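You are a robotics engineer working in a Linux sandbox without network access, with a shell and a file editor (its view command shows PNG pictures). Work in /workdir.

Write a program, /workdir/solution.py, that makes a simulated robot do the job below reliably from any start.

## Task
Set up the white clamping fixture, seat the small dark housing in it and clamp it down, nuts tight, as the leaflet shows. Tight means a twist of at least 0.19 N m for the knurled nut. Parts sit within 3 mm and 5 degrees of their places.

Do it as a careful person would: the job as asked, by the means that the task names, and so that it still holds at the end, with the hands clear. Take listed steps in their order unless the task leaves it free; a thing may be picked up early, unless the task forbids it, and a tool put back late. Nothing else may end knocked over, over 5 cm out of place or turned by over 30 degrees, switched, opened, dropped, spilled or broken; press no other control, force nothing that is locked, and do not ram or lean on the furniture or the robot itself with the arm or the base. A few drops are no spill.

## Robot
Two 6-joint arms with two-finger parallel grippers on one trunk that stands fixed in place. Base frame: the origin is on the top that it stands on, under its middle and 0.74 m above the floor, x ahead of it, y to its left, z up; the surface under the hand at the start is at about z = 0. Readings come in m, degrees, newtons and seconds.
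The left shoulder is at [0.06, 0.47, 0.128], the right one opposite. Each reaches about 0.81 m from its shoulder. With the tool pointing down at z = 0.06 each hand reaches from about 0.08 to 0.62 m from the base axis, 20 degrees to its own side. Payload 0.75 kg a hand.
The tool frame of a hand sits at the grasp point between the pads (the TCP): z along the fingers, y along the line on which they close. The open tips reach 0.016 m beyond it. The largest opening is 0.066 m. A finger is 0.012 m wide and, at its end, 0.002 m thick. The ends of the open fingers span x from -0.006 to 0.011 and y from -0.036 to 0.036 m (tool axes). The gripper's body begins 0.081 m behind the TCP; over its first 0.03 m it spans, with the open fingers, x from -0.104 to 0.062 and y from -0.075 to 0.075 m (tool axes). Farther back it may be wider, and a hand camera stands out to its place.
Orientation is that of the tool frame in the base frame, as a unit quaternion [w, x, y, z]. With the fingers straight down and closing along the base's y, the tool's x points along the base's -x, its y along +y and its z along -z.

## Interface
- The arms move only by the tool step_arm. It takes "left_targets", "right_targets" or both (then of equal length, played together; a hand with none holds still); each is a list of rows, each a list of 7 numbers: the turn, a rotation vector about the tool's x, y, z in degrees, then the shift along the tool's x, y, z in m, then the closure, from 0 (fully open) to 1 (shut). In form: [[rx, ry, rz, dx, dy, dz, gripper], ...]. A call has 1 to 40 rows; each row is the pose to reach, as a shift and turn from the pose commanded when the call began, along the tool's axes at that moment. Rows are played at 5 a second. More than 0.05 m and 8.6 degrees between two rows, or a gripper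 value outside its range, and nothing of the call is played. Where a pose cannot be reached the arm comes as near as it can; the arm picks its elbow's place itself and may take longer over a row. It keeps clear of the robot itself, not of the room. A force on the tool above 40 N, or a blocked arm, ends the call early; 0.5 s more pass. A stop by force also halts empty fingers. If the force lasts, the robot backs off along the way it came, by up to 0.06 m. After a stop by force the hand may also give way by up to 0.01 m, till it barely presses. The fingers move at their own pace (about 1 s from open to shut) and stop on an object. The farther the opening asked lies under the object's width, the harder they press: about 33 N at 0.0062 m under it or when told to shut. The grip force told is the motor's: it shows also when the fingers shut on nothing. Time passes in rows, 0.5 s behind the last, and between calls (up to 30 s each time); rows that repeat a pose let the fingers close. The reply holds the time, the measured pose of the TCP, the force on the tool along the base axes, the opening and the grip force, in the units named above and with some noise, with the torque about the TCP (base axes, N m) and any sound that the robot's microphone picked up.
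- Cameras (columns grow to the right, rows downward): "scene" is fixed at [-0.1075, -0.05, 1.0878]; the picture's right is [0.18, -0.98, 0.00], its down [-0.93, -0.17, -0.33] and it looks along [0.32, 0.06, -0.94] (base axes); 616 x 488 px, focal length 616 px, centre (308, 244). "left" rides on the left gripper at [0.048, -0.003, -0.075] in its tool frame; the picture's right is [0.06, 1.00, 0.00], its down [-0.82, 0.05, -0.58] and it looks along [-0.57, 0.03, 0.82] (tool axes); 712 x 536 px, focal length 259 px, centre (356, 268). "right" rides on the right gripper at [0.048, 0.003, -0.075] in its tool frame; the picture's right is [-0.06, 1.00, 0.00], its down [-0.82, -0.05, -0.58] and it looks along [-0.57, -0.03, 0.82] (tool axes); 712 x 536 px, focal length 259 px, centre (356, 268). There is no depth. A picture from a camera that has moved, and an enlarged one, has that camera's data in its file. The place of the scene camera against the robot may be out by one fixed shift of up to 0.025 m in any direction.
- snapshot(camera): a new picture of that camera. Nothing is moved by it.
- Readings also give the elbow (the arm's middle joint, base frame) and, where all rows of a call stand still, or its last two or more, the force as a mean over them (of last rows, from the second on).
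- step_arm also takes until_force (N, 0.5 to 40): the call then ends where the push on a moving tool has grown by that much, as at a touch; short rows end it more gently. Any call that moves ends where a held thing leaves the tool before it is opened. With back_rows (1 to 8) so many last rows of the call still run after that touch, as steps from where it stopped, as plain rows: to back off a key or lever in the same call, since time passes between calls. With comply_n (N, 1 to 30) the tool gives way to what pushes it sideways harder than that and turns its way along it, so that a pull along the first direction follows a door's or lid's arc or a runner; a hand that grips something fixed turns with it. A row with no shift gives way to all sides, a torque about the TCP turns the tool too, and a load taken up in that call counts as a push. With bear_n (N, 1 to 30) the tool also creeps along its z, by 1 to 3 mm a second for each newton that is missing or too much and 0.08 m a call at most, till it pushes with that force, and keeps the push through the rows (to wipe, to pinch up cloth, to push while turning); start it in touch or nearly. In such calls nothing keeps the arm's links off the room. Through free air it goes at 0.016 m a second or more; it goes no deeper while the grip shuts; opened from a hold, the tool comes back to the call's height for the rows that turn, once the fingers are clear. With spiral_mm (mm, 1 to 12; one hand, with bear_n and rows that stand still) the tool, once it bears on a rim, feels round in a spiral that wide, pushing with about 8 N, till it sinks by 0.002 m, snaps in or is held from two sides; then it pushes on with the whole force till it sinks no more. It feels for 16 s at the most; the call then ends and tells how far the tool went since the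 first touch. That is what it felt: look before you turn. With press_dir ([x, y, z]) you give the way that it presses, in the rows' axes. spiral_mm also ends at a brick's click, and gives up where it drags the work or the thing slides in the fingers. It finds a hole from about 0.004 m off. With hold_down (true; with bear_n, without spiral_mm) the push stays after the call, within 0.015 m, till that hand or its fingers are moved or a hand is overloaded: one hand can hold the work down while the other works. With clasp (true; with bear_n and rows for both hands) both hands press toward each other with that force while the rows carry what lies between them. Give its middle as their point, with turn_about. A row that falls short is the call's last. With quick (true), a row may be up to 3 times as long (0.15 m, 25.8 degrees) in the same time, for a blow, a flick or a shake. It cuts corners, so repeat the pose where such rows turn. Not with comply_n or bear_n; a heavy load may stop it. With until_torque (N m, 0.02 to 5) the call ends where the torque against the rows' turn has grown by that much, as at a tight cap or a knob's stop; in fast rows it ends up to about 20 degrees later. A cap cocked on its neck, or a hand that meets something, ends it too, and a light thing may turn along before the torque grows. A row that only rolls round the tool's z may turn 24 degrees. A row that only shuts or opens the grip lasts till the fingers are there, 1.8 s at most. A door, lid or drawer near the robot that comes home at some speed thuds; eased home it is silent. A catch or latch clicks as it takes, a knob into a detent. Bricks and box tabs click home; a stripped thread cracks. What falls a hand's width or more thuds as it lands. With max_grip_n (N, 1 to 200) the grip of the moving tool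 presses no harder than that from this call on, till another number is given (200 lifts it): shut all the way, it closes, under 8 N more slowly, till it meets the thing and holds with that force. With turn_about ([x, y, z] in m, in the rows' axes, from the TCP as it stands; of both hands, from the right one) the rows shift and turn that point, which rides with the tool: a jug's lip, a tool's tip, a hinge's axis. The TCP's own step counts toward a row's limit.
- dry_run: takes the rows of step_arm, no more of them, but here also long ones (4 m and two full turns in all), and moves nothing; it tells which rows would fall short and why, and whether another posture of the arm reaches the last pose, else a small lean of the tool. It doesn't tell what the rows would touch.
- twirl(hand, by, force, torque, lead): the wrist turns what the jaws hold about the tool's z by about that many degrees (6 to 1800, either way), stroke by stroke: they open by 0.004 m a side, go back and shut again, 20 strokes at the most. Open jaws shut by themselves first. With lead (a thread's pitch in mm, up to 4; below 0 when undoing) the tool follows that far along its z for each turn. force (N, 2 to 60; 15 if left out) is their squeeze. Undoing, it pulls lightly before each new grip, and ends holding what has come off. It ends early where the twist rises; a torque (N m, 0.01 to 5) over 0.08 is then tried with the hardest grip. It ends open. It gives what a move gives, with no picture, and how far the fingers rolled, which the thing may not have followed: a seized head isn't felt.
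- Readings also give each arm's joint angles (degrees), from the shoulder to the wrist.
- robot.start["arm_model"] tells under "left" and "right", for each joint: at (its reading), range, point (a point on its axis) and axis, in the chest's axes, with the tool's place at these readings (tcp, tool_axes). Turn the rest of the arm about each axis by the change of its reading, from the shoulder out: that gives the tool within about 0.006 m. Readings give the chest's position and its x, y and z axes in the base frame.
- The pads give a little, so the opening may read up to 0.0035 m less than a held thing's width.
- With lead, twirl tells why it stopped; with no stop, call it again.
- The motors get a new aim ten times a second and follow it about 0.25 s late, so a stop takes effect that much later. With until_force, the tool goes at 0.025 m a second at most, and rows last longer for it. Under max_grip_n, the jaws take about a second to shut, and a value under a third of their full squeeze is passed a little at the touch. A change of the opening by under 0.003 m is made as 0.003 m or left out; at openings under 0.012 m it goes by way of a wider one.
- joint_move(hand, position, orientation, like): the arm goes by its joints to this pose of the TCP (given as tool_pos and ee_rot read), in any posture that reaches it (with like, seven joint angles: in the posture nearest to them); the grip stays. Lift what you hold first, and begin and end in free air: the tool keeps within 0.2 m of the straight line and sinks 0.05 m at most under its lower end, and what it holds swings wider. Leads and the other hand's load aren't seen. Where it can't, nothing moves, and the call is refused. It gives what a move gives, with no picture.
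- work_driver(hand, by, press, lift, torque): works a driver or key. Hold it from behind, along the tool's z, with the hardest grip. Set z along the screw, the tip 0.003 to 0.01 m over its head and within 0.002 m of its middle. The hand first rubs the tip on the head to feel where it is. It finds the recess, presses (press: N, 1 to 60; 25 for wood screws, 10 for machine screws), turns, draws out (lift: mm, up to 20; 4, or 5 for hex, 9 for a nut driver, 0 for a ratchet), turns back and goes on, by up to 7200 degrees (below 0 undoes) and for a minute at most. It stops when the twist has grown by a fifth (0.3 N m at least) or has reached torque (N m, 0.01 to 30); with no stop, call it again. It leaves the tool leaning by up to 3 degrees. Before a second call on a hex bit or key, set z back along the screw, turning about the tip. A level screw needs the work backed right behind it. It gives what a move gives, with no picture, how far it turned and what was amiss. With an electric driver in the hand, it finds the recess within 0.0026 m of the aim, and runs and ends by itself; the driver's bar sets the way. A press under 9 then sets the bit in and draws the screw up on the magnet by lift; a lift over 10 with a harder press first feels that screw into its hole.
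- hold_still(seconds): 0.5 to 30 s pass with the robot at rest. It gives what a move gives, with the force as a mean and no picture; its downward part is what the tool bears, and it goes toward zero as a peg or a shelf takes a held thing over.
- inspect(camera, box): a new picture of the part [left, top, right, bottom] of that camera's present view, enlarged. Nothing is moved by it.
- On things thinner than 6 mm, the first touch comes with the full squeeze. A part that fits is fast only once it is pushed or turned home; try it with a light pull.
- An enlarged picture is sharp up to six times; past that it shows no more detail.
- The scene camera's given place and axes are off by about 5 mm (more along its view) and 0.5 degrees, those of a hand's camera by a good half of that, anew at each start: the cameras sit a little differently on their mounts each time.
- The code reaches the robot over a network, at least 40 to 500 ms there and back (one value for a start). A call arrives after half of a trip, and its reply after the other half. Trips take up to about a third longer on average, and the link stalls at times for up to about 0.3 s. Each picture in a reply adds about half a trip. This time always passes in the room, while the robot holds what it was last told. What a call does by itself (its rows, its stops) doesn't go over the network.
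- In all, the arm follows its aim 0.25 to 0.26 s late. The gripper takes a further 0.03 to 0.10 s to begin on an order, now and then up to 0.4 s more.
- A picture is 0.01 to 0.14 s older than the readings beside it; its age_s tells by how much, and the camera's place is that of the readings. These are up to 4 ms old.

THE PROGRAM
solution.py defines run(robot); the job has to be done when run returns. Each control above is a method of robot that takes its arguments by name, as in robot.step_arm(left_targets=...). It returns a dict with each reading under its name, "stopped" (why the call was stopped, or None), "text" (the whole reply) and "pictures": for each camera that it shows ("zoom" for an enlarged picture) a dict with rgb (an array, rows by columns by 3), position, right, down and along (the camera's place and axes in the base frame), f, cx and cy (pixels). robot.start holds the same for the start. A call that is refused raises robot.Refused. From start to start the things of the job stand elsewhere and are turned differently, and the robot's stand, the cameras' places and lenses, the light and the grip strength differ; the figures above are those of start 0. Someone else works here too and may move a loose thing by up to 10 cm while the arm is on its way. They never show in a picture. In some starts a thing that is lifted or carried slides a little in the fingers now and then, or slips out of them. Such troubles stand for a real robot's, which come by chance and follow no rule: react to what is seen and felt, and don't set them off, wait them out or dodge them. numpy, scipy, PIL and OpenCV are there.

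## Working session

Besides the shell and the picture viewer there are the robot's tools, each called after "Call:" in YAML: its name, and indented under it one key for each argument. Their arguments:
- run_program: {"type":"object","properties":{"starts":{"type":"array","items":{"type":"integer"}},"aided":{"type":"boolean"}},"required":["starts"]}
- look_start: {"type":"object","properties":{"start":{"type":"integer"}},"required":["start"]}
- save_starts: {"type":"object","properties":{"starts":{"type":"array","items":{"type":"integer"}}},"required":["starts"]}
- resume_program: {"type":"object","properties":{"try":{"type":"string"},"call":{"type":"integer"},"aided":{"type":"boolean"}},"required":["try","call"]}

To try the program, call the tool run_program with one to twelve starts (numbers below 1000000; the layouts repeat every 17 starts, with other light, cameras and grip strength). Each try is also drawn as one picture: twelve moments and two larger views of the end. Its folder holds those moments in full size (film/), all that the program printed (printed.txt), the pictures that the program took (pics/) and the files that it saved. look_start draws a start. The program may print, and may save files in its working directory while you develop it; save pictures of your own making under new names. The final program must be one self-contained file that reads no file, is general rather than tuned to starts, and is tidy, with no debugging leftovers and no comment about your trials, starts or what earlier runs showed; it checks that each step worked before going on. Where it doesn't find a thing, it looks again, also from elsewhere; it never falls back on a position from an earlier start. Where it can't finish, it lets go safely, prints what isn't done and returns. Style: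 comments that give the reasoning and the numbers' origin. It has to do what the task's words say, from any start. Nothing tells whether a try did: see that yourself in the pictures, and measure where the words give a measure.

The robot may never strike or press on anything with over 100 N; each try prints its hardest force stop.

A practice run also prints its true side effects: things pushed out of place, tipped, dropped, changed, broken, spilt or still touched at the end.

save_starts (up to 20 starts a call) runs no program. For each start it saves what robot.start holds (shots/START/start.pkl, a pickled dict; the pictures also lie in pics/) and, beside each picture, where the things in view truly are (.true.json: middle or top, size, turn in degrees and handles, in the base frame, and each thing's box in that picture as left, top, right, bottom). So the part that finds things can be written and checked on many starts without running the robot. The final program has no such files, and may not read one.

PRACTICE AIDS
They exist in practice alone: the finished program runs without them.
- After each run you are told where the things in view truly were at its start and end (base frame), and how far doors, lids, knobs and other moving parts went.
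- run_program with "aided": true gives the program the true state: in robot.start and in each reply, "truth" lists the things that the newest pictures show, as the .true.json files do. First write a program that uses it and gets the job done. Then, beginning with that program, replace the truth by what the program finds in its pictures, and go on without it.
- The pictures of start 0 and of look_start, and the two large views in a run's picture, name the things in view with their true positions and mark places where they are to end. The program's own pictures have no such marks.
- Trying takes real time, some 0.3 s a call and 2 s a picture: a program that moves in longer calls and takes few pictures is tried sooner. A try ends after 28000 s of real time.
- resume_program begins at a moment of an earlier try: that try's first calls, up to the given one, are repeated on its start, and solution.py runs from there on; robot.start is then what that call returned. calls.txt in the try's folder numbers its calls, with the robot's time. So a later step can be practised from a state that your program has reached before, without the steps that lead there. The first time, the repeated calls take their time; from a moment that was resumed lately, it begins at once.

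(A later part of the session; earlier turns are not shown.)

```bash
cd /workdir; cat src/a_geometry.py src/c_things.py
```

```text
import collections
import functools
import itertools

import cv2
import numpy as np
from scipy.optimize import least_squares
from scipy.spatial import ConvexHull

MM = 1e-3
DEG = np.pi / 180
X, Y, Z = np.eye(3)


class Trouble(Exception):
    """A step did not work out; the caller decides whether to try it again."""


class Slip(Trouble):
    """The part has fallen out of the hand."""


# ---------------------------------------------------------------- geometry
# Poses are 4 x 4 matrices. These helpers also take whole stacks of them.

def length(v):
    return np.linalg.norm(v, axis=-1)


def unit(v):
    return np.asarray(v, float) / np.maximum(length(v), 1e-12)[..., None]


def wrap(angle, period=2 * np.pi):
    return (angle + period / 2) % period - period / 2


def rot(axis, angle):
    K = np.cross(np.eye(3), np.asarray(axis, float)[..., None, :])
    angle = np.asarray(angle, float)[..., None, None]
    return np.eye(3) + np.sin(angle) * K + (1 - np.cos(angle)) * K @ K


def rotvec(R):
    if R.ndim > 2:
        return np.array([rotvec(one) for one in R]).reshape(*R.shape[:-1])
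    skew = np.array([R[2, 1] - R[1, 2], R[0, 2] - R[2, 0], R[1, 0] - R[0, 1]]) / 2
    sine, cosine = length(skew), (np.trace(R) - 1) / 2
    if sine < 1e-6:
        return skew if cosine > 0 else cv2.Rodrigues(np.array(R))[0].ravel()
    return skew * np.arctan2(sine, cosine) / sine


def from_quaternion(q):
    return rot(unit(q[1:]), 2 * np.arctan2(length(q[1:]), q[0]))


def to_quaternion(R):
    v = rotvec(R)
    return [float(np.cos(length(v) / 2)), *map(float, unit(v) * np.sin(length(v) / 2))]


def pose(R=np.eye(3), p=(0, 0, 0)):
    T = np.zeros(np.broadcast_shapes(np.shape(R)[:-2], np.shape(p)[:-1]) + (4, 4))
    T[..., :3, :3], T[..., :3, 3], T[..., 3, 3] = R, p, 1
    return T


def axes(T):
    return T[..., :3, :3]


def place(T):
    return T[..., :3, 3]


def inverse(T):
    back = axes(T).swapaxes(-1, -2)
    return pose(back, -(back @ place(T)[..., None])[..., 0])


def apply(T, points):
    points = np.asarray(points, float)
    return points @ axes(T).swapaxes(-1, -2) + (place(T) if points.ndim == 1 else place(T)[..., None, :])


def shifted(T, shift):
    return pose(axes(T), place(T) + shift)


def raised(T, height):
    return shifted(T, np.multiply.outer(height, Z))


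def turned(T, R, about):
    return pose(R, about) @ shifted(T, -about)


def difference(A, B):
    """Turn and shift, in the outer frame's axes, that lead from pose B to pose A."""
    return np.concatenate([rotvec(axes(A) @ axes(B).swapaxes(-1, -2)), place(A) - place(B)], -1)


def nudged(T, change):
    turn = change[..., :3]
    return pose(rot(unit(turn), length(turn)) @ axes(T), place(T) + change[..., 3:])


def heading(T):
    return np.arctan2(T[..., 1, 0], T[..., 0, 0])


def tilt(T):
    return np.arccos(np.clip(T[..., 2, 2], -1, 1))


def apart(A, B):
    """Distance of two poses as seen from above."""
    return length(place(A)[..., :2] - place(B)[..., :2])


def pointing_down(yaw, lean=0.0):
    """Tool axes with the fingers down. The hand camera looks along yaw; lean swings the tips that way."""
    return rot(Z, yaw) @ rot(Y, np.pi - lean)


def pointing(direction, yaw):
    """Tool axes with the fingers along a direction, reached from pointing down by the shortest turn."""
    return rot(unit(np.cross(-Z, direction)), np.arccos(-unit(direction)[2])) @ pointing_down(yaw)


def at_level(outline, z):
    return np.c_[outline, np.full(len(outline), z)]


def ring(radius, z, centre=(0, 0), n=32):
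    a = np.arange(n) * 2 * np.pi / n
    return at_level(np.c_[np.cos(a), np.sin(a)] * radius + centre, z)


def rounded_box(half_x, half_y, radius, z, centre=(0, 0)):
    a = (np.arange(4)[:, None] + np.linspace(0, 1, 4)).ravel() * np.pi / 2
    corners = np.repeat([(1, 1), (-1, 1), (-1, -1), (1, -1)], 4, axis=0) * (half_x - radius, half_y - radius)
    return at_level(corners + radius * np.c_[np.cos(a), np.sin(a)] + centre, z)


def slab(half_x, half_y, radius, zs, centre=(0, 0)):
    return np.vstack([rounded_box(half_x, half_y, radius, z, centre) for z in zs])


def lathe(profile, centre=(0, 0), n=32):
    return np.vstack([ring(r, z, centre, n) for r, z in profile])


def box(xs, ys, zs):
    return np.array(list(itertools.product(xs, ys, zs)), float)


# ---------------------------------------------------------------- the things of the job
# All sizes are in mm and were measured in enlarged pictures of the parts. A part's frame sits in the
# middle of its underside, with x along its length; the fixture's sits on the bench between the studs.

STUDS = [(x, y) for y in (78, -78) for x in (29, -29)]
STUD_TOP, PLATE_TOP, BLOCK_TOP = 173, 20, 89
CUP_HOLE = (-8, -8.3)
NOSE = (5.5, -8.2)
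TIP = np.array([3.5, 0, 16]) * MM  # midway between the fingertips, in the tool's frame


def bolt_heads():
    return [(lathe([(3.5, PLATE_TOP), (3.5, PLATE_TOP + 3)], bolt, 12), Shape.DARK) for bolt in itertools.product((-58, 58), (-212, 114))]


def fixture_shape():
    solids = [(slab(70, 175, 8, (0, PLATE_TOP - 0.6), (0, -49)), Shape.UNSEEN)]
    solids += bolt_heads()
    solids += [(box((-40, 40), (y - 9, y + 9), (PLATE_TOP, BLOCK_TOP)), Shape.ANY) for y in (-78, 78)]
    for stud in STUDS:
        solids += [(lathe([(3.8, BLOCK_TOP), (3.8, 155.5)], stud, 16), Shape.ANY),
                   (lathe([(4, 155), (4, 170.5), (3, STUD_TOP)], stud, 16), Shape.ANY)]
    return Shape(solids, [(rounded_box(70, 175, 8, PLATE_TOP, (0, -49)), Z, Shape.BRIGHT),
                          (ring(10.1, PLATE_TOP - 0.6, CUP_HOLE), Z, Shape.DARK),
                          (ring(20.8, PLATE_TOP - 0.6, (-5.3, -168.6)), Z, Shape.DARK)])


def strap_shape(thickness, colour, *extra):
    """A 78 x 14 mm strap with two stud holes; seen from either face."""
    holes = [(ring(4.9, z, (x, 0)), side, Shape.ANY) for x in (-29, 29) for z, side in ((thickness, Z), (0, -Z))]
    return Shape([(slab(38.75, 6.75, 2, (0, thickness)), Shape.COLOUR), *extra], holes, colour)


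def saddle_shape():
    horn = np.array([(x, y, z) for x, z in ((0, 6), (18, 24), (21, 24), (21, 6)) for y in (-7, 7)], float)
    return strap_shape(6, 'blue', (horn, Shape.COLOUR), (horn * (-1, 1, 1), Shape.COLOUR))


FLANGE = np.array([(-21.5, 50.8), (-5.5, 50.8), (1.5, 49.2), (36.5, 32.6), (40.3, 29), (45.2, 18.5), (46.3, 13),
                   (46.3, -14), (44.8, -19.5), (40, -29.5), (36.8, -32.3), (2, -50), (-3, -51), (-21, -51),
                   (-25.5, -49.7), (-44.2, -30.5), (-49.3, -18.5), (-50.7, -12), (-50.7, 11), (-49.2, 17.5),
                   (-42.8, 32), (-39.8, 36), (-26.5, 49)])
OPENING = np.array([(-18, 43), (-6, 43), (-1.5, 41.8), (31.5, 26.3), (34.3, 23.5), (37.3, 16.8), (38.2, 12),
                    (38.2, -12.5), (37.2, -17), (34.6, -23), (32, -25.5), (0, -42), (-4, -43.1), (-18.5, -43.1),
                    (-22, -42), (-37, -26), (-41.6, -17), (-42.8, -11), (-42.8, 11), (-41.8, 15.5), (-36.5, 27),
                    (-34, 30.3), (-22, 41.8)])


def housing_shape():
    """Black on the whole, so only the bright machined flange and its two lugs count as edges."""
    long_lug = np.array([(-50.7, -7.5), (-60, -7.3), (-70, -3.3), (-72.2, 0), (-70, 3.2), (-60, 7.1), (-50.7, 7.4)])
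    short_lug = np.array([(46.3, 7.5), (55.7, 7.4), (61.6, 5.3), (63.6, 0), (61.6, -5.1), (55.7, -7.1), (46.3, -7.4)])
    outline = np.vstack([FLANGE[:7], short_lug, FLANGE[7:18], long_lug, FLANGE[18:]])
    bowl = np.vstack([at_level(FLANGE, 119.6), at_level(0.95 * FLANGE, 85), ring(24, 45, NOSE, 12)])
    tubes = lathe([(19, -84), (19, 84)], n=12)[:, [2, 1, 0]] + (0, 0, 100)
    solids = [bowl, tubes, lathe([(20, 0), (22, 45)], NOSE, 12)]
    return Shape([(solid, Shape.UNSEEN) for solid in solids],
                 [(at_level(outline, 120), Z, Shape.BRIGHT), (at_level(OPENING, 120), Z, Shape.DARK)])


def finger_shape(gap):
    """Both fingers in the tool frame: a wedge that thins to the tip, and the bow at its root."""
    wedge = np.array([(8.5, 0, 16), (-1.5, 0, 16), (8.5, 1.5, 16), (-1.5, 1.5, 16),
                      (21.7, 4.3, -41), (22.5, 17.6, -40), (-18.9, 2.5, -58), (-18.9, 22, -58)])
    bow = np.array([(x, y, z) for x, z in ((22, -41), (27.5, -46), (28.5, -53), (26, -80), (-20, -80), (-20, -56))
                    for y in (2.5, 28)])
    return Shape([((solid + (0, gap / MM / 2, 0)) * (1, side, 1), contrast)
                  for solid, contrast in ((wedge, Shape.DARK), (bow, Shape.UNSEEN)) for side in (1, -1)])


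LOW = 0.045  # the housing's bowl spreads out above this height; all other parts are lower


class Kind:
    """A kind of part.

    width: across the grip. tips: height of the fingertips over its underside. symmetry: how many turns about
    its upright axis look alike. sure: the share of its outline that a picture has to confirm.
    """

    def __init__(self, name, count, shape, width, tips, symmetry, sure):
        self.name, self.count, self.shape, self.sure = name, count, shape, sure
        self.width, self.tips = width * MM, tips * MM
        self.gap = min(self.width + (22 if symmetry == 1 else 14) * MM, 0.066)  # of the fingers on their way down
        self.size = 2 * length(shape.corners[:, :2]).max()
        self.foot = length(shape.corners[shape.corners[:, 2] <= LOW, :2]).max()
        self.height = shape.corners[:, 2].max()
        self.round = symmetry > 2
        self.turns = pose(rot(Z, np.arange(symmetry) * 2 * np.pi / symmetry))


ROUND = 24  # a round part is tried in steps of 15 degrees
CUP = Kind('locating cup', 1, Shape([(lathe([(26.8, 10), (26.8, 28.6)]), Shape.UNSEEN), (lathe([(9.8, 0), (9.8, 10)]), Shape.UNSEEN)],
                                    [(ring(26.6, 29), Z, Shape.ANY), (ring(22.2, 29), Z, Shape.ANY)]), 54, 16, ROUND, 0.6)
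PAD = Kind('nose pad', 1, Shape([(lathe([(19.5, 0), (19.5, 3)]), Shape.COLOUR)], [(ring(5.7, 3), Z, Shape.ANY)], 'red'), 39, 0, ROUND, 0.4)
PACKING = Kind('packing piece', 2, strap_shape(6, 'amber'), 14, 0, 2, 0.45)
SADDLE = Kind('vee saddle', 2, saddle_shape(), 14, 0, 2, 0.45)
HOUSING = Kind('housing', 1, housing_shape(), 8, 104, 1, 0.6)
BAR = Kind('clamp bar', 2, strap_shape(12, 'amber'), 14, 4.5, 2, 0.45)
WASHER = Kind('thick washer', 4, Shape([(lathe([(11, 0), (11, 4.5), (10.5, 5)]), Shape.UNSEEN)],
                                       [(ring(10.6, 5), Z, Shape.ANY), (ring(4.7, 4.9), Z, Shape.ANY)]), 22, 0, ROUND, 0.8)
NUT = Kind('knurled nut', 4, Shape([(lathe([(12.4, 5), (12.4, 18.3), (11.9, 19)]), Shape.ANY), (lathe([(9, 0), (9, 5)]), Shape.UNSEEN)],
                                   [(ring(11.8, 19), Z, Shape.ANY), (ring(4.6, 18.8), Z, Shape.ANY)]), 25.5, 3, ROUND, 0.62)
KINDS = CUP, PAD, PACKING, SADDLE, HOUSING, BAR, WASHER, NUT
STRAPS, AMBER = (PACKING, SADDLE, BAR), (PACKING, BAR)

# A nut or a saddle that has fallen on its side is gripped like a kind of its own: the nut by its knurl, the saddle
# across its horns. These kinds' x points to the part's top, and their z goes through its axis at the height given.
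LYING_NUT = Kind('nut on its side', 0, Shape(
    [(lathe(profile)[:, ::-1] + (0, 0, 12.5), Shape.ANY) for profile in ([(12.5, -7), (12.5, 7)], [(8, -12), (8, -7)])],
    [(ring(4.4, end)[:, ::-1] + (0, 0, 12.5), np.sign(end) * X, Shape.DARK) for end in (7, -12)]), 25.5, 6, 2, 0.77)
LYING_SADDLE = Kind('saddle on its side', 0, Shape([(box((-15, 9), (-39, 39), (0, 14)), Shape.UNSEEN)]), 42, 2, 2, 1)
LYING = {NUT: (LYING_NUT, 12 * MM), SADDLE: (LYING_SADDLE, 15 * MM)}

FIXTURE, BOLTS = fixture_shape(), Shape(bolt_heads())
# What is fixed round the fixture, in its frame: the pad's rack with its pedestal, the packing pieces' rack, the
# walls behind and to the left, and the next station with its own parts and leaflet.
NEXT_STATION = -330
BENCH_EDGE = -45  # in the base frame; the mat ends just behind the robot's pole
STATION = Shape([(solid, Shape.UNSEEN) for solid in (
    box((45, 115), (157, 289), (0, 12)), lathe([(15, 0), (15, 22)], (80, 257), 12), box((-45, 0), (172, 262), (0, 8)),
    box((365, 500), (-1200, 1100), (0, 900)), box((-700, 500), (995, 1100), (0, 900)),
    box((-48, 72), (-390, -335), (0, 65)), box((-150, 60), (-1200, -420), (0, 60)), box((60, 160), (-1200, -435), (0, 130)),
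    np.array([(x, y, z) for x, z in ((140, 0), (290, 270), (365, 0)) for y in (-1200, -455)], float))])
# The leaflet is an A3 board that leans back by 30 degrees on a stand; its frame sits in the middle of its foot.
LEAFLET = Shape([(np.array([(x + back, y, z) for x, z in ((0, 5), (150, 265)) for back in (0, 2) for y in (-212, 212)], float),
                  Shape.BRIGHT), (np.array([(x, y, z) for x, z in ((4, 0), (154, 260), (200, 0)) for y in (-205, 205)], float),
                                  Shape.UNSEEN)])
# The robot's own pole, which leans back, and the feet of its arms, in the base frame.
STAND = Shape([(solid, Shape.UNSEEN) for solid in (
    lathe([(44, 0), (44, 12), (28, 40)], n=12), np.vstack([ring(20, 0, n=12), ring(20, 600, (-180, 0), 12)]),
    *[lathe(profile, (60, y), 12) for y in (-470, 470) for profile in ([(108, 0), (108, 15)], [(72, 0), (72, 150)])])])


class Part:
    """One part and where it is. held: its pose in the tool's frame while it is carried."""

    def __init__(self, kind, T, score=1.0):
        self.kind, self.T, self.score = kind, T, score
        self.held = None
        self.doubts = 0  # how often a close look has found nothing here
        self.handed_over_by = None  # the arm that has put it down for the other one
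        self.failed_grips = []  # the tool's axes
        self.bears = False  # of a nut: it has come down on its washer
        self.tight_at = None  # of a nut: the wrist's spin at which it was last found tight

    @property
    def middle(self):
        return apply(self.T, self.kind.height / 2 * Z)

    def stance(self):
        """The kind as which it is to be gripped, and that kind's pose."""
        if self.kind not in LYING or tilt(self.T) < 60 * DEG:
            return self.kind, self.T
        kind, height = LYING[self.kind]
        return kind, pose(rot(Z, np.arctan2(self.T[1, 2], self.T[0, 2])), apply(self.T, height * Z) - kind.height / 2 * Z)


class Seat:
    """Where a part belongs, in the fixture's frame.

    Heights are those of the part's underside: at the hover it is free of everything, at the entry it meets
    what guides it, a lead lower it is surely in, and at the release the fingers let go.
    """

    def __init__(self, kind, centre, z, entry, hover=None, lead=4.5, release=None, yaw=0):
        self.kind, self.T = kind, pose(rot(Z, yaw * DEG), np.r_[centre, z] * MM)
        self.entry, self.inside = (entry - z) * MM, (entry - lead - z) * MM
        self.hover = self.entry + 14 * MM if hover is None else (hover - z) * MM
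        self.release = 0.5 * MM if release is None else (release - z) * MM


THREAD_START, THREAD_LEAD = 168.3 * MM, 1.25 * MM  # a nut slides this far down its M8 stud without being turned

# In the leaflet's order. The fingers don't fit into the cup, so the pad is let go in its mouth; over a packing
# piece the hand's body would come down on the studs, so it slides the last 4 mm by itself.
SEATS = [Seat(CUP, CUP_HOLE, 11, PLATE_TOP), Seat(PAD, CUP_HOLE, 24.5, 40, lead=-3.5, release=40),
         *[Seat(PACKING, (0, y), BLOCK_TOP, STUD_TOP, release=BLOCK_TOP + 4) for y in (78, -78)],
         *[Seat(SADDLE, (0, y), 95, STUD_TOP, release=97) for y in (78, -78)],
         Seat(HOUSING, (0.2, -2.8), 27, 39, hover=105, yaw=-90),
         *[Seat(BAR, (0, y), 143.5, STUD_TOP, release=144.5) for y in (78, -78)],
         *[Seat(WASHER, stud, 155.5, STUD_TOP, release=159) for stud in STUDS],
         *[Seat(NUT, stud, 160.5, STUD_TOP, lead=1.7, release=165) for stud in STUDS]]
```

```bash
cd /workdir; cat src/f_see.py src/g_bench.py
```

```text
# ---------------------------------------------------------------- finding things in a picture

class TopView:
    """A picture redrawn as seen from straight above, true to scale for whatever lies at the given level."""
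    BENCH = np.array([(-0.12, -0.62), (0.66, 0.62)])

    def __init__(self, view, level, cell):
        frame = view.on_level(box((0, view.size[0]), (0, view.size[1]), [0])[:, :2], level)[:, :2]
        self.corner, far = np.clip([frame.min(0), frame.max(0)], *self.BENCH)
        self.level, self.cell = level, cell
        shape = np.maximum(2, (far - self.corner) // cell).astype(int)
        pixels, depth = view.project(self.point(np.indices(shape).reshape(2, -1).T))
        self.pixels = pixels.reshape(*shape, 2).astype(np.float32)
        grain = (depth / view.f).reshape(shape)  # the size of one of the picture's pixels, cell by cell
        self.seen = view.shows(pixels).reshape(shape) & (grain > 0.02 / view.f) & (grain < 1.6 * cell)
        self.blur = 0.4 * cell / np.median(grain[self.seen]) if self.seen.any() else 0

    def point(self, cells):
        return at_level(self.corner + np.atleast_2d(cells) * self.cell, self.level)

    def redraw(self, image):
        if self.blur > 0.6:
            image = cv2.GaussianBlur(image, (0, 0), self.blur)
        return cv2.remap(image, self.pixels, None, cv2.INTER_LINEAR, borderMode=cv2.BORDER_REPLICATE)

    def stencil(self, reach):
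        """The x and y of a square of cells round a middle one."""
        n = int(reach / self.cell) + 1
        return (np.indices((2 * n + 1,) * 2) - n) * self.cell

    def match(self, image, *terms):
        """For each cell, a sum of weighted means of the image round it; what isn't seen counts as zero."""
        kernel = sum(factor * weights / np.abs(weights).sum() for factor, weights in terms)
        return cv2.filter2D((image * self.seen).astype(np.float32), -1, kernel.astype(np.float32), borderType=cv2.BORDER_CONSTANT)

    def oblongs(self, image, half_x, half_y, border, yaws):
        """How much an oblong stands out from its border, cell by cell, and at which yaw it does most."""
        x, y = self.stencil(np.hypot(half_x, half_y) + border)
        scores = []
        for yaw in yaws:
            out = np.maximum(np.abs(x * np.cos(yaw) + y * np.sin(yaw)) - half_x, np.abs(y * np.cos(yaw) - x * np.sin(yaw)) - half_y)
            scores.append(self.match(image, (1, out < 0), (-0.7, (out > 0) & (out < border))))
        return np.max(scores, 0), yaws[np.argmax(scores, 0)]

    def circles(self, image, radii):
        """How well edges run along circles of these radii round each cell, be they bright on dark or dark on bright."""
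        dx, dy = (cv2.Sobel(image, cv2.CV_32F, *order) / 8 for order in ((0, 1), (1, 0)))
        xx, yy, xy = (dx * dx).sum(2), (dy * dy).sum(2), (dx * dy).sum(2)
        strength = xx + yy + 4.0 ** 2
        x, y = self.stencil(max(radii) + 2 * self.cell)
        twice = 2 * np.arctan2(y, x)
        bands = [np.exp(-((np.hypot(x, y) - radius) / (0.7 * self.cell)) ** 2) for radius in radii]
        return 2 / np.pi * np.min([self.match((xx - yy) / strength, (1, band * np.cos(twice)))
                                   + self.match(2 * xy / strength, (1, band * np.sin(twice))) for band in bands], 0)

    def peaks(self, score, least, spacing, count):
        """The cells with the highest scores, no two closer than the spacing."""
        score, found = score.astype(np.float32), []
        while len(found) < count and score.max() >= least:
            found.append(np.unravel_index(score.argmax(), score.shape))
            cv2.circle(score, tuple(map(int, found[-1][::-1])), int(spacing / self.cell), -1, -1)
        return found


MAT_CHROMA = -0.205  # log(red / green) and log(blue / green) of the mat in white light


def mat_chroma(picture):
    """The colour of the green mat as this camera shows it. A cast trades red for blue and leaves their sum."""
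    view = View(picture, pose())
    red, blue = view.chroma()
    green = (red + blue < -0.32) & (np.abs(red - blue) < 0.6) & (view.smooth[..., 1] > 40)
    return (np.median(red[green]), np.median(blue[green])) if green.any() else (MAT_CHROMA, MAT_CHROMA)


def find_fixture(view, expected=None):
    """The plate is a white oblong of known size; blocks, studs and holes confirm it and tell which way round it is."""
    top = TopView(view, PLATE_TOP * MM, 5 * MM)
    grey, mat = view.smooth.mean(2), view.colour('mat') > 0.5
    if not mat.any():
        return Fit(pose())
    white = np.clip(grey / np.median(grey[mat]) - 1, 0, 1)
    score, yaws = top.oblongs(top.redraw(white), 70 * MM, 175 * MM, 20 * MM, np.arange(0, 180, 6) * DEG)
    guesses = [pose(rot(Z, yaws[cell] + turn), top.point(cell)[0]) @ pose(p=np.array([0, 49 + along, -PLATE_TOP]) * MM)
               for cell in top.peaks(score, 0.1, 0.1, 6) for turn in (0, np.pi) for along in (-30, 0, 30)]
    if expected is not None:
        # An arm that is not yet calibrated points up to some 10 degrees off.
        guesses += [shifted(expected, shift) for shift in box((-0.03, 0, 0.03), (-0.03, 0, 0.03), [0])]
        guesses = [T for T in guesses if apart(T, expected) < 0.12 and abs(wrap(heading(T) - heading(expected))) < 20 * DEG]
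    fits = [fit_shape(FIXTURE, view, T, [3 * DEG, 3 * DEG, 6 * DEG, 0.03, 0.03, 0.02], (20, 14, 10, 7, 5, 3, 2)) for T in guesses]
    return max(fits, key=lambda fit: fit.support * min(fit.points, 250), default=Fit(pose()))


def find_leaflet(view, fixture):
    """The leaflet stands somewhere behind the fixture."""
    fits = [fit_shape(LEAFLET, view, fixture @ pose(p=shift * MM), [1e-3, 1e-3, 0.1, 0.03, 0.05, 1e-3], (24, 16, 12, 8, 5, 3))
            for shift in box((125, 165), range(0, 330, 30), [0])]
    return max(fits, key=lambda fit: fit.support * min(fit.points, 100))


def likely_places(view, kind, closely):
    """Where the picture may show the top of such a part if it stood on the mat: point, yaw and how well it matches."""
    colour = kind.shape.colour
    if colour and view.colour(colour).sum() < 20:
        return []
    if kind in STRAPS:
        top = TopView(view, 7 * MM, 2 * MM)
        score, yaws = top.oblongs(top.redraw(view.colour(colour)), 39 * MM, 6.5 * MM, 8 * MM, np.arange(0, 180, 6) * DEG)
        return [(top.point(cell)[0], yaws[cell], score[cell]) for cell in top.peaks(score, 0.25 if closely else 0.45, 0.04, 6)]
    if kind is HOUSING:
        # A bright flange round a dark hollow.
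        top = TopView(view, kind.height, 3 * MM)
        radius = np.hypot(*top.stencil(0.05))
        score = top.match(top.redraw(np.log(view.smooth.mean(2) + 20)), (1, (radius > 0.041) & (radius < 0.05)), (-1, radius < 0.037))
        whole = top.match(top.seen, (1, radius < 0.05)) > 0.9
        return [(top.point(cell)[0], 0, 1) for cell in top.peaks(score * whole, 0.5, 0.05, 2)]
    if kind is PAD:
        top = TopView(view, 12 * MM, 2 * MM)
        radius = np.hypot(*top.stencil(0.03))
        score = top.match(top.redraw(view.colour(colour)), (1, radius < 0.019), (-0.7, (radius > 0.023) & (radius < 0.03)))
        return [(top.point(cell)[0], 0, score[cell]) for cell in top.peaks(score, 0.4, 0.04, 2)]
    # Steel rings: round edges, with none of the bench's colours between them.
    top = TopView(view, kind.height, 1 * MM)
    radii = [length(line[0, :2]) for line, _, _ in kind.shape.rims]
    radius = np.hypot(*top.stencil(max(radii)))
    grey = 1 - np.max([view.colour(name) for name in View.COLOURS], 0)
    score = top.circles(top.redraw(view.smooth), radii) * top.match(top.redraw(grey), (1, (radius > min(radii)) & (radius < max(radii))))
    return [(top.point(cell)[0], 0, score[cell]) for cell in top.peaks(score, 0.3, 0.015, kind.count + 4)]


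def fit_part(view, kind, guesses, spread, expected=None):
    """The best of the fits that begin at these poses."""
    sizes = {HOUSING: (8, 5, 3, 2, 1.2, 0.8), NUT: (3, 2, 1.5, 1.2), WASHER: (3, 2, 1.2, 0.8)}.get(kind, (3, 2, 1.2, 0.8, 0.6))
    fits = [fit_shape(kind.shape, view, T, spread, view.pixels_for(sizes, apply(T, kind.height * Z)), expected) for T in guesses]
    return max(fits, key=lambda fit: fit.support)


def fit_resting(view, kind, point, yaw, ground, closely):
    """Fits a part that is seen at this point and rests on the mat, a rack or the plate."""
    pixel = view.project(point)[0]
    middle = min(kind.height, 7 * MM) if kind in STRAPS else kind.height
    # Down the line of sight, till the part would meet what is under it.
    levels = np.arange(24, -1, -2) * MM
    floors = [ground.height(view.on_level(pixel, level + middle)[0]) for level in levels]
    floor = next((floor for floor, level in zip(floors, levels) if level - MM <= floor < 0.03), 0)
    if kind is HOUSING:
        floor = min(floor, 8 * MM)  # on the plate it stands in the waiting hole
    T = pose(rot(Z, yaw), np.r_[view.on_level(pixel, floor + middle)[0, :2], floor])
    if kind is HOUSING:
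        T = fit_part(view, kind, T @ pose(rot(Z, np.arange(0, 360, 20) * DEG)), [0.002, 0.002, 0.2, 0.006, 0.006, 0.004]).T
    slant = 0.01 if closely else 0.002
    fit = fit_part(view, kind, [T], [slant, slant, 0.2, 0.005, 0.005, 0.004 if kind is HOUSING else 0.0015])
    if kind in STRAPS and fit.support < (0.85 if closely else 0.5) or kind is PAD and closely and fit.support < 0.7:
        # It may lean on a rack, and a strap may lie on its side.
        rolled = pose(rot(Z, np.arange(0, 360, 45) * DEG) @ rot(X, 30 * DEG) if kind is PAD else
                      rot(Z, yaw) @ rot(X, np.array([0, 20, -20, 45, -45, 68, -68, 90, -90]) * DEG))
        middle = min(kind.height / 2, 6 * MM) * Z
        guesses = [shifted(R, view.on_level(pixel, level - (apply(R, kind.shape.corners - middle)[:, 2]).min())[0] - apply(R, middle))
                   for R in rolled for level in {0, floor / 2, floor, 3 * MM}]
        leaning = fit_part(view, kind, guesses, [0.15, 0.15, 0.15, 0.005, 0.005, 0.004])
        fit = leaning if leaning.support > fit.support + 0.05 else fit
    lowest = apply(fit.T, kind.shape.corners)[:, 2].min()
    if lowest < 0:
        fit.T = shifted(fit.T, (view.eye - place(fit.T)) * lowest / (fit.T[2, 3] - view.eye[2]))
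    return fit


def brassiness(view, T, kind):
    """Above zero if an amber strap is brass, below if it is a yellow bar.

    Where green lies between red and blue does not change with a whitish gloss: 0.43 of the way for brass, 0.24 for
    the paint. The shaded faces mirror the mat, so only the brighter half counts.
    """
    amber = (kind.shape.silhouette(view, T) > 0) & (view.colour('amber') > 0.5)
    if amber.sum() < 6:
        return 0
    amber &= view.smooth[..., 1] >= np.median(view.smooth[..., 1][amber])
    red, blue = (np.exp(chroma[amber] + MAT_CHROMA) for chroma in view.chroma())
    return np.median((red - 1) / (red - blue)) - 0.32


def mistaken(view, T, kind, lead=0):
    """Whether this is the other kind of amber strap. lead: by how much better this kind's outline fits."""
    return kind in AMBER and lead + 8 * brassiness(view, T, kind) * (1 if kind is PACKING else -1) < 0


def find_lying_nuts(view):
    """Nuts that lie on their sides: dark spots on the mat. The knurl has edges all over, so the silhouette has to tell their poses."""
    green, level = view.smooth[..., 1], LYING_NUT.height / 2
    grey = 1 - np.max([view.colour(name) for name in View.COLOURS], 0)
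    top, parts = TopView(view, level, 2 * MM), []
    radius = np.hypot(*top.stencil(0.025))
    spots = top.redraw(grey * (green < np.average(green, weights=view.colour('mat') + 1e-9)))
    score = top.match(spots, (1, radius < 0.009), (-1, (radius > 0.019) & (radius < 0.025)))
    for cell in top.peaks(score, 0.76, 0.02, 6):
        point = top.point(cell)[0]
        reach = np.zeros_like(view.blind)
        cv2.circle(reach, tuple(map(int, view.project(point)[0][0])), int(view.pixels_for([22], point)[0]), 1, -1)
        rows, columns = near = np.nonzero(reach)
        # Its sides mirror the mat's colour, but are half as bright; its shadow is three quarters as bright.
        shade = green[near] / np.percentile(green[near], 70)
        seen, fits = np.maximum(np.clip((0.72 - shade) / 0.1, 0, 1), grey[near] * (shade < 0.9)) * (1 - view.blind[near]), []
        for T in pose(rot(Z, np.arange(0, 360, 6) * DEG), point - level * Z):
            for _ in range(3):
                drawn = LYING_NUT.shape.silhouette(view, T)[near]
                fits.append(Fit(T, np.minimum(seen, drawn).sum() / np.maximum(seen, drawn).sum()))
                middles = view.on_level([np.average(np.c_[columns, rows], 0, weights + 1e-9) for weights in (seen, drawn)], level)
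                T = shifted(T, middles[0] - middles[1])
        best = max(fits, key=lambda fit: fit.support)
        other = max((fit for fit in fits if fit.T[:3, 0] @ best.T[:3, 0] < -0.8), key=lambda fit: fit.support)
        if best.support > LYING_NUT.sure:
            # The shadow under its top can pass for the collar, so the edges have a say in which way round it lies.
            fit = max(best, other, key=lambda fit: fit.support + fit_part(view, LYING_NUT, [fit.T], [0.01, 0.01, 0.1, 0.002, 0.002, 0.001]).support / 2)
            note('found', kind='lying nut', T=fit.T, support=fit.support, match=score[cell], closely=0)  # DEV
            # Any sure find of an upright part in the same place scores higher. Its x is put along the fingers' line.
            parts.append(Part(NUT, fit.T @ pose(np.c_[Y, Z, X], (-LYING[NUT][1], 0, level)), 0.15 * fit.support))
    return parts


def find_parts(view, kind, ground, upset, closely=False):
    """All parts of a kind that the picture shows, the surest first.

    ground: the relief of what they may lie on. upset: they may have toppled. closely: one is expected right here.
    """
    parts = find_lying_nuts(view) if kind is NUT and upset else []
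    lenience = 0.2 * (closely and kind in (CUP, HOUSING, WASHER, NUT) and not parts)
    for point, yaw, match in likely_places(view, kind, closely):
        fit = fit_resting(view, kind, point, yaw, ground, closely)
        score = fit.support
        if kind.shape.colour and not closely:
            score = (match + fit.support) / 2  # from afar the colour tells as much as the outline
        if kind in AMBER:
            lead = fit.support - fit_resting(view, BAR if kind is PACKING else PACKING, point, yaw, ground, closely).support
            note('amber', kind=kind.name, T=fit.T, lead=lead, red=brassiness(view, fit.T, kind), closely=closely, support=fit.support)  # DEV
            if mistaken(view, fit.T, kind, lead * (2 if closely else 0.5)):
                continue
        note('found', kind=kind.name, T=fit.T, support=fit.support, match=match, closely=closely)  # DEV
        if score >= kind.sure - lenience and fit.points >= 16:
            parts.append(Part(kind, fit.T, score * match))
    return sorted(parts, key=lambda part: -part.score)


# ---------------------------------------------------------------- what is known of the work place

class Bench:
    """Keeps the places of the fixture and the parts, takes the pictures and calibrates the arms by them."""

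    def __init__(self, link):
        self.link = link
        self.arms = [Arm(link, side) for side in ('left', 'right')]
        self.mats = {name: mat_chroma(picture) for name, picture in link.robot.start['pictures'].items()}
        self.scene_lens = link.robot.start['pictures']['scene']
        self.scene_pose = camera_pose(self.scene_lens)
        self.fixture = None
        self.leaflet = pose(p=(0.12, 0.12, 0))  # in the fixture's frame
        self.sightings = []  # of the fixture: arm, joint readings, pose in the camera's frame, weight
        self.loose, self.placed = [], []
        self.mistaken = []  # finds that a close look did not bear out
        self.upset = False  # something has gone wrong, so a part may have toppled

    def things(self, without=()):
        """Shape and pose of all that stands on the bench."""
        fixed = [(STAND, pose())]
        if self.fixture is not None:
            fixed += [(FIXTURE, self.fixture), (STATION, self.fixture), (LEAFLET, self.fixture @ self.leaflet)]
        return fixed + [(part.kind.shape, part.T) for part in self.loose + self.placed if part not in without and part.held is None]

    def to_come(self):
        """The housing in its seat, which will stand in the hands' way more than any other part."""
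        return [(HOUSING.shape, self.fixture @ seat.T) for seat in SEATS if seat.kind is HOUSING]

    def ground(self):
        return Relief([(FIXTURE, self.fixture), (STATION, self.fixture), (LEAFLET, self.fixture @ self.leaflet)])

    def spare(self, kind):
        """The loose parts of a kind, no more of them than there are."""
        missing = kind.count - sum(part.kind is kind for part in self.placed)
        return sorted((part for part in self.loose if part.kind is kind), key=lambda part: (part.doubts, -part.score))[:missing]

    def lacking(self, kinds):
        return [kind for kind in kinds
                if sum(part.kind is kind and not part.doubts for part in self.spare(kind) + self.placed) < kind.count]

    # -- pictures

    def look(self, arm, point=None, width=None):
        """A picture from the hand; with a point, enlarged to show this width round it."""
        T = arm.tool() @ arm.camera_on_tool()
        window = None if point is None else View(arm.lens, T).window(point, width)
        view = View(self.link.picture(arm.side, window), T, self.mats[arm.side])
        view.ignore(finger_shape(arm.gap), arm.tool(), view.pixels_for([0.7], place(arm.tool()))[0])
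        note('view', side=arm.side, q=arm.joints(), gap=arm.gap, T=T, tool=arm.tool())  # DEV
        return view

    def overview(self, point=None, width=None):
        window = None if point is None else View(self.scene_lens, self.scene_pose).window(point, width)
        view = View(self.link.picture('scene', window), self.scene_pose, self.mats['scene'])
        note('view', side='scene', T=self.scene_pose)  # DEV
        return view

    def take_stock(self, view, kinds):
        """Adds the loose parts that a picture shows. The big, plain ones come first and then hide their lookalikes."""
        ground = self.ground()
        for shape, T in [(STAND, pose()), (LEAFLET, self.fixture @ self.leaflet)] + [(part.kind.shape, part.T) for part in self.placed]:
            view.ignore(shape, T)
        view.ignore(BOLTS, self.fixture, view.pixels_for([4], place(self.fixture))[0])
        for kind in (HOUSING, PAD, SADDLE, BAR, PACKING, CUP, NUT, WASHER):
            for part in find_parts(view, kind, ground, self.upset) if kind in kinds else []:
                if (apply(inverse(self.fixture), place(part.T))[1] > NEXT_STATION * MM and part.T[0, 3] > BENCH_EDGE * MM
                        and ground.height(place(part.T)) < LOW):
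                    self.add(part)
            for part in self.spare(kind):
                if kind is HOUSING:
                    view.ignore(kind.shape, part.T, view.pixels_for([6], place(part.T))[0])

    def add(self, part):
        """Of two finds in one place the surer one stays."""
        part.doubts = sum(other.kind is part.kind and apart(other.T, part.T) < 0.012 for other in self.mistaken)
        part.score *= 0.5 ** part.doubts
        if all(part.score > other.score for other in self.rivals(part)):
            self.settle(part)

    def rivals(self, part):
        return [other for other in self.loose if apart(part.T, other.T) < (part.kind.width + other.kind.width) / 2 * 0.8
                + 0.015 * (part.kind is other.kind and not part.kind.round)]

    def settle(self, part):
        """Takes a find for true, instead of any other in its place."""
        rivals = self.rivals(part)
        self.loose = [other for other in self.loose if other not in rivals] + [part]

    def doubt(self, part):
        """Forgets a find. Should it turn up again in the same place, others are tried first."""
        self.loose.remove(part)
        self.mistaken.append(part)

    def fit_fixture(self, view, spread=(0.3 * DEG,) * 3 + (2 * MM,) * 3, reaches=(8, 5, 3, 2, 2)):
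        for part in self.placed + self.spare(HOUSING):
            view.ignore(part.kind.shape, part.T)
        return fit_shape(FIXTURE, view, self.fixture, spread, reaches)

    # -- calibration

    def measure_fingers(self, arm):
        """Where the camera really sits, from the two open fingertips in an enlarged picture."""
        tips = np.array([(3.5 * MM, side * arm.gap / 2, 16 * MM) for side in (1, -1)])
        view = self.look(arm, apply(arm.tool(), tips.mean(0)), 0.075)
        view.T = arm.mount
        view.blind[:] = 1
        for pixel, depth in zip(*view.project(tips)):
            cv2.circle(view.blind, tuple(map(int, pixel)), int(16 * MM * view.f / depth), 0, -1)
        fingers = finger_shape(arm.gap)
        fits = [fit_shape(fingers, view, pose(p=shift * MM), [0.1 * DEG] * 3 + [3 * MM] * 3, (24, 16, 10, 5, 3, 2), pose())
                for shift in box([0], (-3, 0, 3), (-4, 0, 4))]
        fit = max(fits, key=lambda fit: fit.support)
        note('fingers', side=arm.side, T=fit.T, support=fit.support)  # DEV
        if fit.support > 0.7:
            arm.tips_seen = apply(inverse(arm.mount) @ fit.T, TIP)
        return fit.support > 0.7

    def sight(self, arm, view, fit):
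        """Adds a sighting of the fixture. Besides the fit's own error, each joint is taken to be off by 0.05 degrees."""
        q = arm.joints()
        play = arm.jacobian(q, apply(inverse(arm.tool(q)), place(fit.T))) * 0.05 * DEG
        covariance = np.linalg.inv(fit.information + np.eye(6)) + play @ play.T
        self.sightings.append((arm, q, inverse(view.T) @ fit.T, np.linalg.cholesky(np.linalg.inv(covariance)).T))

    def calibrate(self):
        """Fits both arms' calibration, and the fixture's place on the bench, to all sightings."""
        def split(x):
            return dict(zip(self.arms, x[3:].reshape(2, -1))), pose(rot(Z, x[2]), (x[0], x[1], 0))

        def errors(x):
            calibrations, fixture = split(x)
            result = [(x[:3] - first[:3]) / spread[:3], x[3:] / spread[3:]]
            for arm, calibration in calibrations.items():
                camera = arm.camera_on_tool(calibration)
                if arm.tips_seen is not None:
                    result.append((apply(camera, arm.tips_seen) - TIP) / (0.3 * MM))
                own = [sighting[1:] for sighting in self.sightings if sighting[0] is arm]
                if own:
                    q, seen, weight = map(np.array, zip(*own))
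                    result.append(weight @ difference(arm.tool(q, calibration) @ camera @ seen, fixture)[..., None])
            return np.concatenate([part.ravel() for part in result])

        first = np.r_[self.fixture[:2, 3], heading(self.fixture), *[arm.calibration for arm in self.arms]]
        spread = np.r_[0.02, 0.02, 2 * DEG, Arm.SPREAD, Arm.SPREAD]
        solution = least_squares(errors, first, x_scale=spread, loss='soft_l1', f_scale=2, max_nfev=12, ftol=1e-4)
        calibrations, fixture = split(solution.x)
        change, self.fixture = fixture @ inverse(self.fixture), fixture
        self.scene_pose = change @ self.scene_pose
        for part in self.loose + self.placed:
            part.T = change @ part.T
        for arm, calibration in calibrations.items():
            arm.calibration = calibration
        note('cal', x=solution.x, cost=solution.cost, n=len(self.sightings))  # DEV
```

```bash
cd /workdir; sed -n 1,260p src/i_job.py
```

```text
# ---------------------------------------------------------------- the job

class Job:
    def __init__(self, robot):
        self.link = Link(robot)
        self.bench = Bench(self.link)
        self.parked = set()
        self.seated = {}
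        self.lost_near = None
        self.rounds = 0  # of tightening
        self.steps = [('find the fixture and the parts', 'get_ready')]
        for seat in SEATS:
            if seat.kind is HOUSING:
                self.steps.append(('make room round the housing', 'clear_the_way'))
            self.steps.append((f'put on a {seat.kind.name}', 'screw_on' if seat.kind is NUT else 'fill', seat))
        self.steps += [('tighten the nuts', 'tighten'), ('take the hands away', 'withdraw')]

    # -- moving

    def checked(self, arm, stopped):
        """Raises Trouble if a move was cut short or the part in the hand is gone."""
        if arm.part is not None and (arm.gap < 0.3 * min(arm.part.kind.width, 0.012) or 'left the' in (stopped or '')):
            part, arm.part = arm.part, None
            self.bench.loose.remove(part)
            self.lost_near = place(arm.tool()) * (1, 1, 0)
            raise Slip(f'the {part.kind.name} slipped out of the hand ({stopped})')
        if stopped:
            raise Trouble(f'the {arm.side} arm stopped: {stopped}')

    def line(self, arm, T, step=0.02, **options):
        self.checked(arm, arm.line(T, step, **options))

    def travel(self, arm, T, gap=None):
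        """Takes the tool to a pose by a free way. Only one arm is out at a time; the other waits beside its foot."""
        for other in self.bench.arms:
            if other is not arm and self.parked:
                self.park(other)
        self.parked.discard(arm)
        arm.renew_aim()
        self.checked(arm, arm.follow(Relief(self.bench.things()).route(arm, arm.within(arm.solve(T))), gap=gap))

    def park(self, arm):
        if arm not in self.parked:
            arm.renew_aim()
            T = pose(pointing_down(arm.outward * 10 * DEG), (0.28, arm.outward * 0.52, 0.28))
            self.checked(arm, arm.follow(Relief(self.bench.things()).route(arm, arm.solve(T))))
            self.parked.add(arm)

    # -- getting to know the bench

    def get_ready(self):
        bench = self.bench
        for arm in bench.arms:
            self.park(arm)
            bench.measure_fingers(arm)
        view = bench.overview()
        fit = find_fixture(view)
        if fit.support < 0.55:
            raise Trouble('the fixture is not to be seen')
        bench.fixture = pose(rot(Z, heading(fit.T)), place(fit.T) * (1, 1, 0))
        view.T = bench.scene_pose = bench.fixture @ inverse(fit.T) @ view.T
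        leaflet = find_leaflet(view, bench.fixture)
        if leaflet.support > 0.4:  # an arm may hide half of it
            bench.leaflet = inverse(bench.fixture) @ leaflet.T
        for arm in bench.arms:
            self.calibrate(arm)
        self.search(KINDS)
        note('stock', parts=[(p.kind.name, p.T, p.score) for p in bench.loose], fixture=bench.fixture)  # DEV

    def calibrate(self, arm):
        """Looks at the fixture from six quite different postures, and learns from that where the hand truly is."""
        bench, good = self.bench, 0
        # Turn of the waist from the fixture, how far short of it and how high the wrist is, and the camera's yaw.
        for side, short, height, yaw in ((0, 0.04, 0.5, 0), (-16, 0.03, 0.43, 10), (0, 0.2, 0.4, -50),
                                         (16, 0.02, 0.44, -90), (-6, 0.03, 0.43, -160), (4, 0.02, 0.46, 45)):
            middle = apply(bench.fixture, 0.05 * Z)
            way = (middle - arm.shoulder) * (1, 1, 0)
            radius = min(length(way), np.sqrt(0.6 ** 2 - (height - arm.shoulder[2]) ** 2)) - short
            wrist = (arm.shoulder + radius * rot(Z, side * arm.outward * DEG) @ unit(way)) * (1, 1, 0) + height * Z
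            R = pointing(middle - wrist, heading(bench.fixture) + yaw * arm.outward * DEG)
            T = pose(R, wrist + arm.HAND * R[:, 2])
            if Relief(bench.things()).room(arm, arm.within(arm.solve(T))[None], arm.gap)[0] < 0.015:
                continue
            self.travel(arm, T)
            view = bench.look(arm)
            fit = bench.fit_fixture(view, [3 * DEG] * 3 + [0.02] * 3, (24, 16, 12, 8, 5, 3, 2))
            if fit.support < 0.65 or not good:
                fit = max(fit, find_fixture(view, bench.fixture), key=lambda fit: fit.support)
            if fit.support > 0.6 and fit.points > 150:
                bench.sight(arm, view, fit)
                bench.calibrate()
                good += 1
        if good < 3:
            raise Trouble(f'the {arm.side} hand does not see the fixture')

    def search(self, kinds):
        """Looks for the missing parts of these kinds: with the scene camera, then with the hands from place to place."""
        bench, near, self.lost_near = self.bench, self.lost_near, None
        for arm in bench.arms:
            self.park(arm)
        for point in box((0.12, 0.42), (-0.42, -0.14, 0.14, 0.42), [0]):
            bench.take_stock(bench.overview(point, 0.42), kinds)
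        # First where the robot's head, the studs and the housing hide most from the scene camera.
        places = np.vstack([box([0.1], (0.12, -0.12), [0]), apply(bench.fixture, box([0.11], (0.1, -0.2), [0])),
                            box((0.2, 0.42), (0.35, -0.35, 0.1, -0.1, 0.5, -0.5), [0]), box([0.03], (0.28, -0.28), [0])])
        if near is not None:
            places = np.vstack([near, places[length(places - near).argsort()]])
        for point in places:
            if not bench.lacking(kinds):
                break
            arm, T = viewpoint(bench, point, 0.19)
            if arm is not None:
                self.travel(arm, T, arm.OPENING)
                bench.take_stock(bench.look(arm), bench.lacking(kinds))

    # -- handling a part

    def look_at_load(self, arm, anew=False):
        """Measures how the part lies in the hand; it may have turned as the fingers shut, or slid since."""
        part, tool = arm.part, arm.tool()
        kind, T = part.kind, tool @ part.held
        view = self.bench.look(arm, apply(T, kind.height * Z), min(1.15 * kind.size + 0.02, 0.17))
        # Between the pads it can turn about the fingers' line and slide along them, and little else.
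        grip = apply(tool, TIP - 0.003 * Z)
        freedom = np.block([[axes(tool), np.zeros((3, 3))], [np.cross(axes(tool).T, place(T) - grip).T, axes(tool)]])
        freedom = freedom * np.r_[np.array([4, 6, 3]) * DEG, np.array([3, 0.5, 1.5]) * MM]
        spread = freedom @ freedom.T
        # Most likely it lies as it did. A wide search could take the edges of what is behind it for its own.
        fit = fit_shape(kind.shape, view, T, spread, view.pixels_for((1.2, 1, 0.8), place(T)))
        if anew or fit.support < 0.7:
            fit = max(fit, fit_part(view, kind, [T], spread), key=lambda fit: fit.support)
        if fit.support < 0.75:
            changes = [(0, turn, 0, shift, 0, 0) for turn, shift in ((1.2, 0), (-1.2, 0), (3, 0), (-3, 0), (0, 1.3), (0, -1.3))]
            guesses = [nudged(T, freedom @ change) for change in np.array(changes)]
            if anew and kind is not HOUSING:
                roll = np.arctan2(part.held[1, 2], -part.held[2, 2])
                guesses += [turned(T, rot(tool[:3, 0], flat - roll), apply(T, kind.height / 2 * Z))
                            for flat in ([0] if abs(roll) < 14 * DEG else [0, roll / 2, np.sign(roll) * np.pi / 2])]
            fit = max(fit, fit_part(view, kind, guesses, spread), key=lambda fit: fit.support)
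        note('load', kind=kind.name, before=part.held, after=inverse(tool) @ fit.T, support=fit.support, gap=arm.gap)  # DEV
        if fit.support > 0.35:
            part.held = inverse(tool) @ fit.T
        part.T = tool @ part.held
        return fit.support > 0.35

    def look_closely(self, arm, part):
        """Renews the pose of the part in front of the hand."""
        bench, kind = self.bench, part.kind
        view = bench.look(arm, apply(part.T, kind.height * Z), kind.size + 0.04)
        found = [seen for seen in find_parts(view, kind, bench.ground(), bench.upset, True)
                 if length((seen.middle - part.middle)[:2]) < 0.025]
        if not found:
            fit = fit_part(view, kind, [part.T], [0.02, 0.02, 0.1, 0.005, 0.005, 0.003])
            found = [fit] if fit.support > max(kind.sure, 0.6) and not mistaken(view, fit.T, kind) else []
        if not found:
            bench.doubt(part)
            bench.take_stock(bench.look(arm), AMBER if kind in AMBER else [kind])
            self.lost_near = place(part.T) * (1, 1, 0) if bench.lacking([kind]) else None
            raise Trouble(f'the {kind.name} is not where it was seen')
        note('pick', kind=kind.name, before=part.T, after=found[0].T, tool=arm.tool())  # DEV
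        part.T, part.doubts, part.score = found[0].T, 0, max(part.score, 1)
        bench.settle(part)

    def come_down(self, arm, z):
        """Lowers the fingertips to this level, and eases off if they press on what lies there."""
        self.checked(arm, arm.lower(TIP, z, 1.2 * MM))
        for _ in range(3):
            if arm.read('contact_force')[2] > 14:  # more than the joints' friction shows
                arm.line(raised(arm.tool(), 0.5 * MM), free=False)

    def pick(self, arm, part, onward):
        """onward: what each of the part's grips will cost later on."""
        bench = self.bench
        for attempt in range(3):
            kind = part.stance()[0]
            tools, cost = picks(arm, Relief(bench.things(without=[part])), part)
            T, cost = cheapest(tools, cost + onward[:, None])
            if not np.isfinite(cost):
                raise Trouble(f'the {arm.side} hand can not get at the {kind.name}')
            behind = T @ pose(p=-LOOK_BACK * Z)
            move = difference(behind, arm.tool())
            if attempt and length(move[3:]) < 0.015 and length(move[:3]) < 12 * DEG:
                break
            part.failed_grips.append(axes(T))  # till it has worked
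            self.travel(arm, behind, arm.OPENING if kind is HOUSING else kind.gap)
            part.failed_grips.pop()
            self.look_closely(arm, part)
        part.failed_grips.append(axes(T))
        # Stop just over the part, correct, then go down.
        over = kind.height - kind.tips + 3 * MM
        self.line(arm, raised(T, over), gap=kind.gap)
        arm.trim(raised(T, over), TIP, 0.7 * MM if kind.round else 1.2 * MM)
        # Heights are known to some 2 mm only. So for a thin part the tips aim lower, and stop on what it lies on.
        self.come_down(arm, apply(T, TIP)[2] - max(0, 6.5 * MM - (kind.height - kind.tips)))
        if apply(arm.tool(), TIP)[2] - apply(T, TIP)[2] > max(4 * MM, 0.6 * (kind.height - kind.tips)):
            raise Trouble(f'the fingers do not get down beside the {kind.name}')
        if arm.grip(kind.width - 4 * MM if kind is PAD else 0):
            arm.line(raised(arm.tool(), 1 * MM), free=False)
            arm.grip(kind.width - 4 * MM if kind is PAD else 0)
        note('grip', kind=kind.name, want=T, got=arm.tool(), gap=arm.gap, force=arm.read('grasp_force'), F=arm.read('contact_force'))  # DEV
        if not 0.3 * min(kind.width, 0.012) < arm.gap < kind.width + 5 * MM or arm.read('grasp_force') < 3:
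            raise Trouble(f'the fingers shut to {arm.gap / MM:.0f} mm on the {kind.name}')
        part.failed_grips.pop()
        held = inverse(arm.tool()) @ part.T
        middle = apply(held, part.kind.height / 2 * Z if kind is not HOUSING else apply(inverse(part.T) @ T, TIP))
        arm.part, part.held = part, shifted(held, -middle[1] * Y)
        self.line(arm, raised(arm.tool(), 0.015), 0.008, free=False)
        self.line(arm, raised(arm.tool(), 0.03 if kind is HOUSING else 0.015))
        self.look_at_load(arm, anew=True)

    def let_go(self, arm, part, away):
        """Opens the fingers a little and shifts them away."""
        arm.part, part.T, part.held = None, arm.tool() @ part.held, None
        arm.grip(HOUSING.gap if part.kind is HOUSING else min(arm.gap + LET_GO, arm.OPENING))
        self.line(arm, shifted(arm.tool(), away), free=False)

    def put_down(self, arm, taker, onward=0):
        part, T = arm.part, resting_place(self.bench, arm, taker, onward)
        self.travel(arm, raised(T, 0.025))
        held = part.held
        self.look_at_load(arm)
        T = T @ held @ inverse(part.held)
        T = raised(T, -apply(T, lowest_points(arm))[:, 2].min())
        self.line(arm, raised(T, 0.008), 0.01)
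        # From a rolled hand it would slide down the lower finger and tumble, so it is pressed on the mat first.
        self.come_down(arm, apply(T, TIP)[2] - 6 * MM * abs(T[2, 1]))
        self.let_go(arm, part, -0.03 * T[:3, 2])  # along the fingers: one of them may be under the part
        part.T = pose(rot(Z, heading(part.T)), place(part.T) * (1, 1, 0))
        part.handed_over_by, part.failed_grips = None if taker is arm else arm, []

    def aim_at(self, arm, seat, fixture):
        """The tool pose, nearest to the present one, that has the held part in its seat."""
        part, goal = arm.part, fixture @ seat.T
        turn = wrap(heading(arm.tool() @ part.held) - heading(goal), 2 * np.pi / len(seat.kind.turns))
        yaw = heading(arm.tool() @ part.held) - heading(goal) - (0 if seat.kind.round else turn)
        return goal @ pose(rot(Z, yaw)) @ inverse(part.held)

    def line_up(self, arm, seat, planned):
        """From the hover, brings the part to just over its entry. Returns the tool's pose for the seated part.

        Part and fixture are measured by the same camera from the same spot, so that the arm's errors cancel.
        """
        bench, part = self.bench, arm.part
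        self.look_at_load(arm)
        view = bench.look(arm)
        view.ignore(part.kind.shape, part.T)
        fit = bench.fit_fixture(view)
        fixture = fit.T if fit.support > 0.5 else bench.fixture
        T = self.aim_at(arm, seat, fixture)
        note('aim', kind=part.kind.name, fixture=bench.fixture, local=fit.T, support=fit.support, points=fit.points, T=T)  # DEV
        if length(difference(T, planned)[:2]) > 12 * DEG:
            raise Trouble(f'the {part.kind.name} has turned in the fingers')
        if apart(T, arm.tool()) > 4 * MM:
            self.line(arm, raised(T, seat.hover))
        self.line(arm, raised(T, seat.entry + 4 * MM), 0.008)
        if part.kind is HOUSING:
            self.look_at_load(arm)
            T = self.aim_at(arm, seat, fixture)
```

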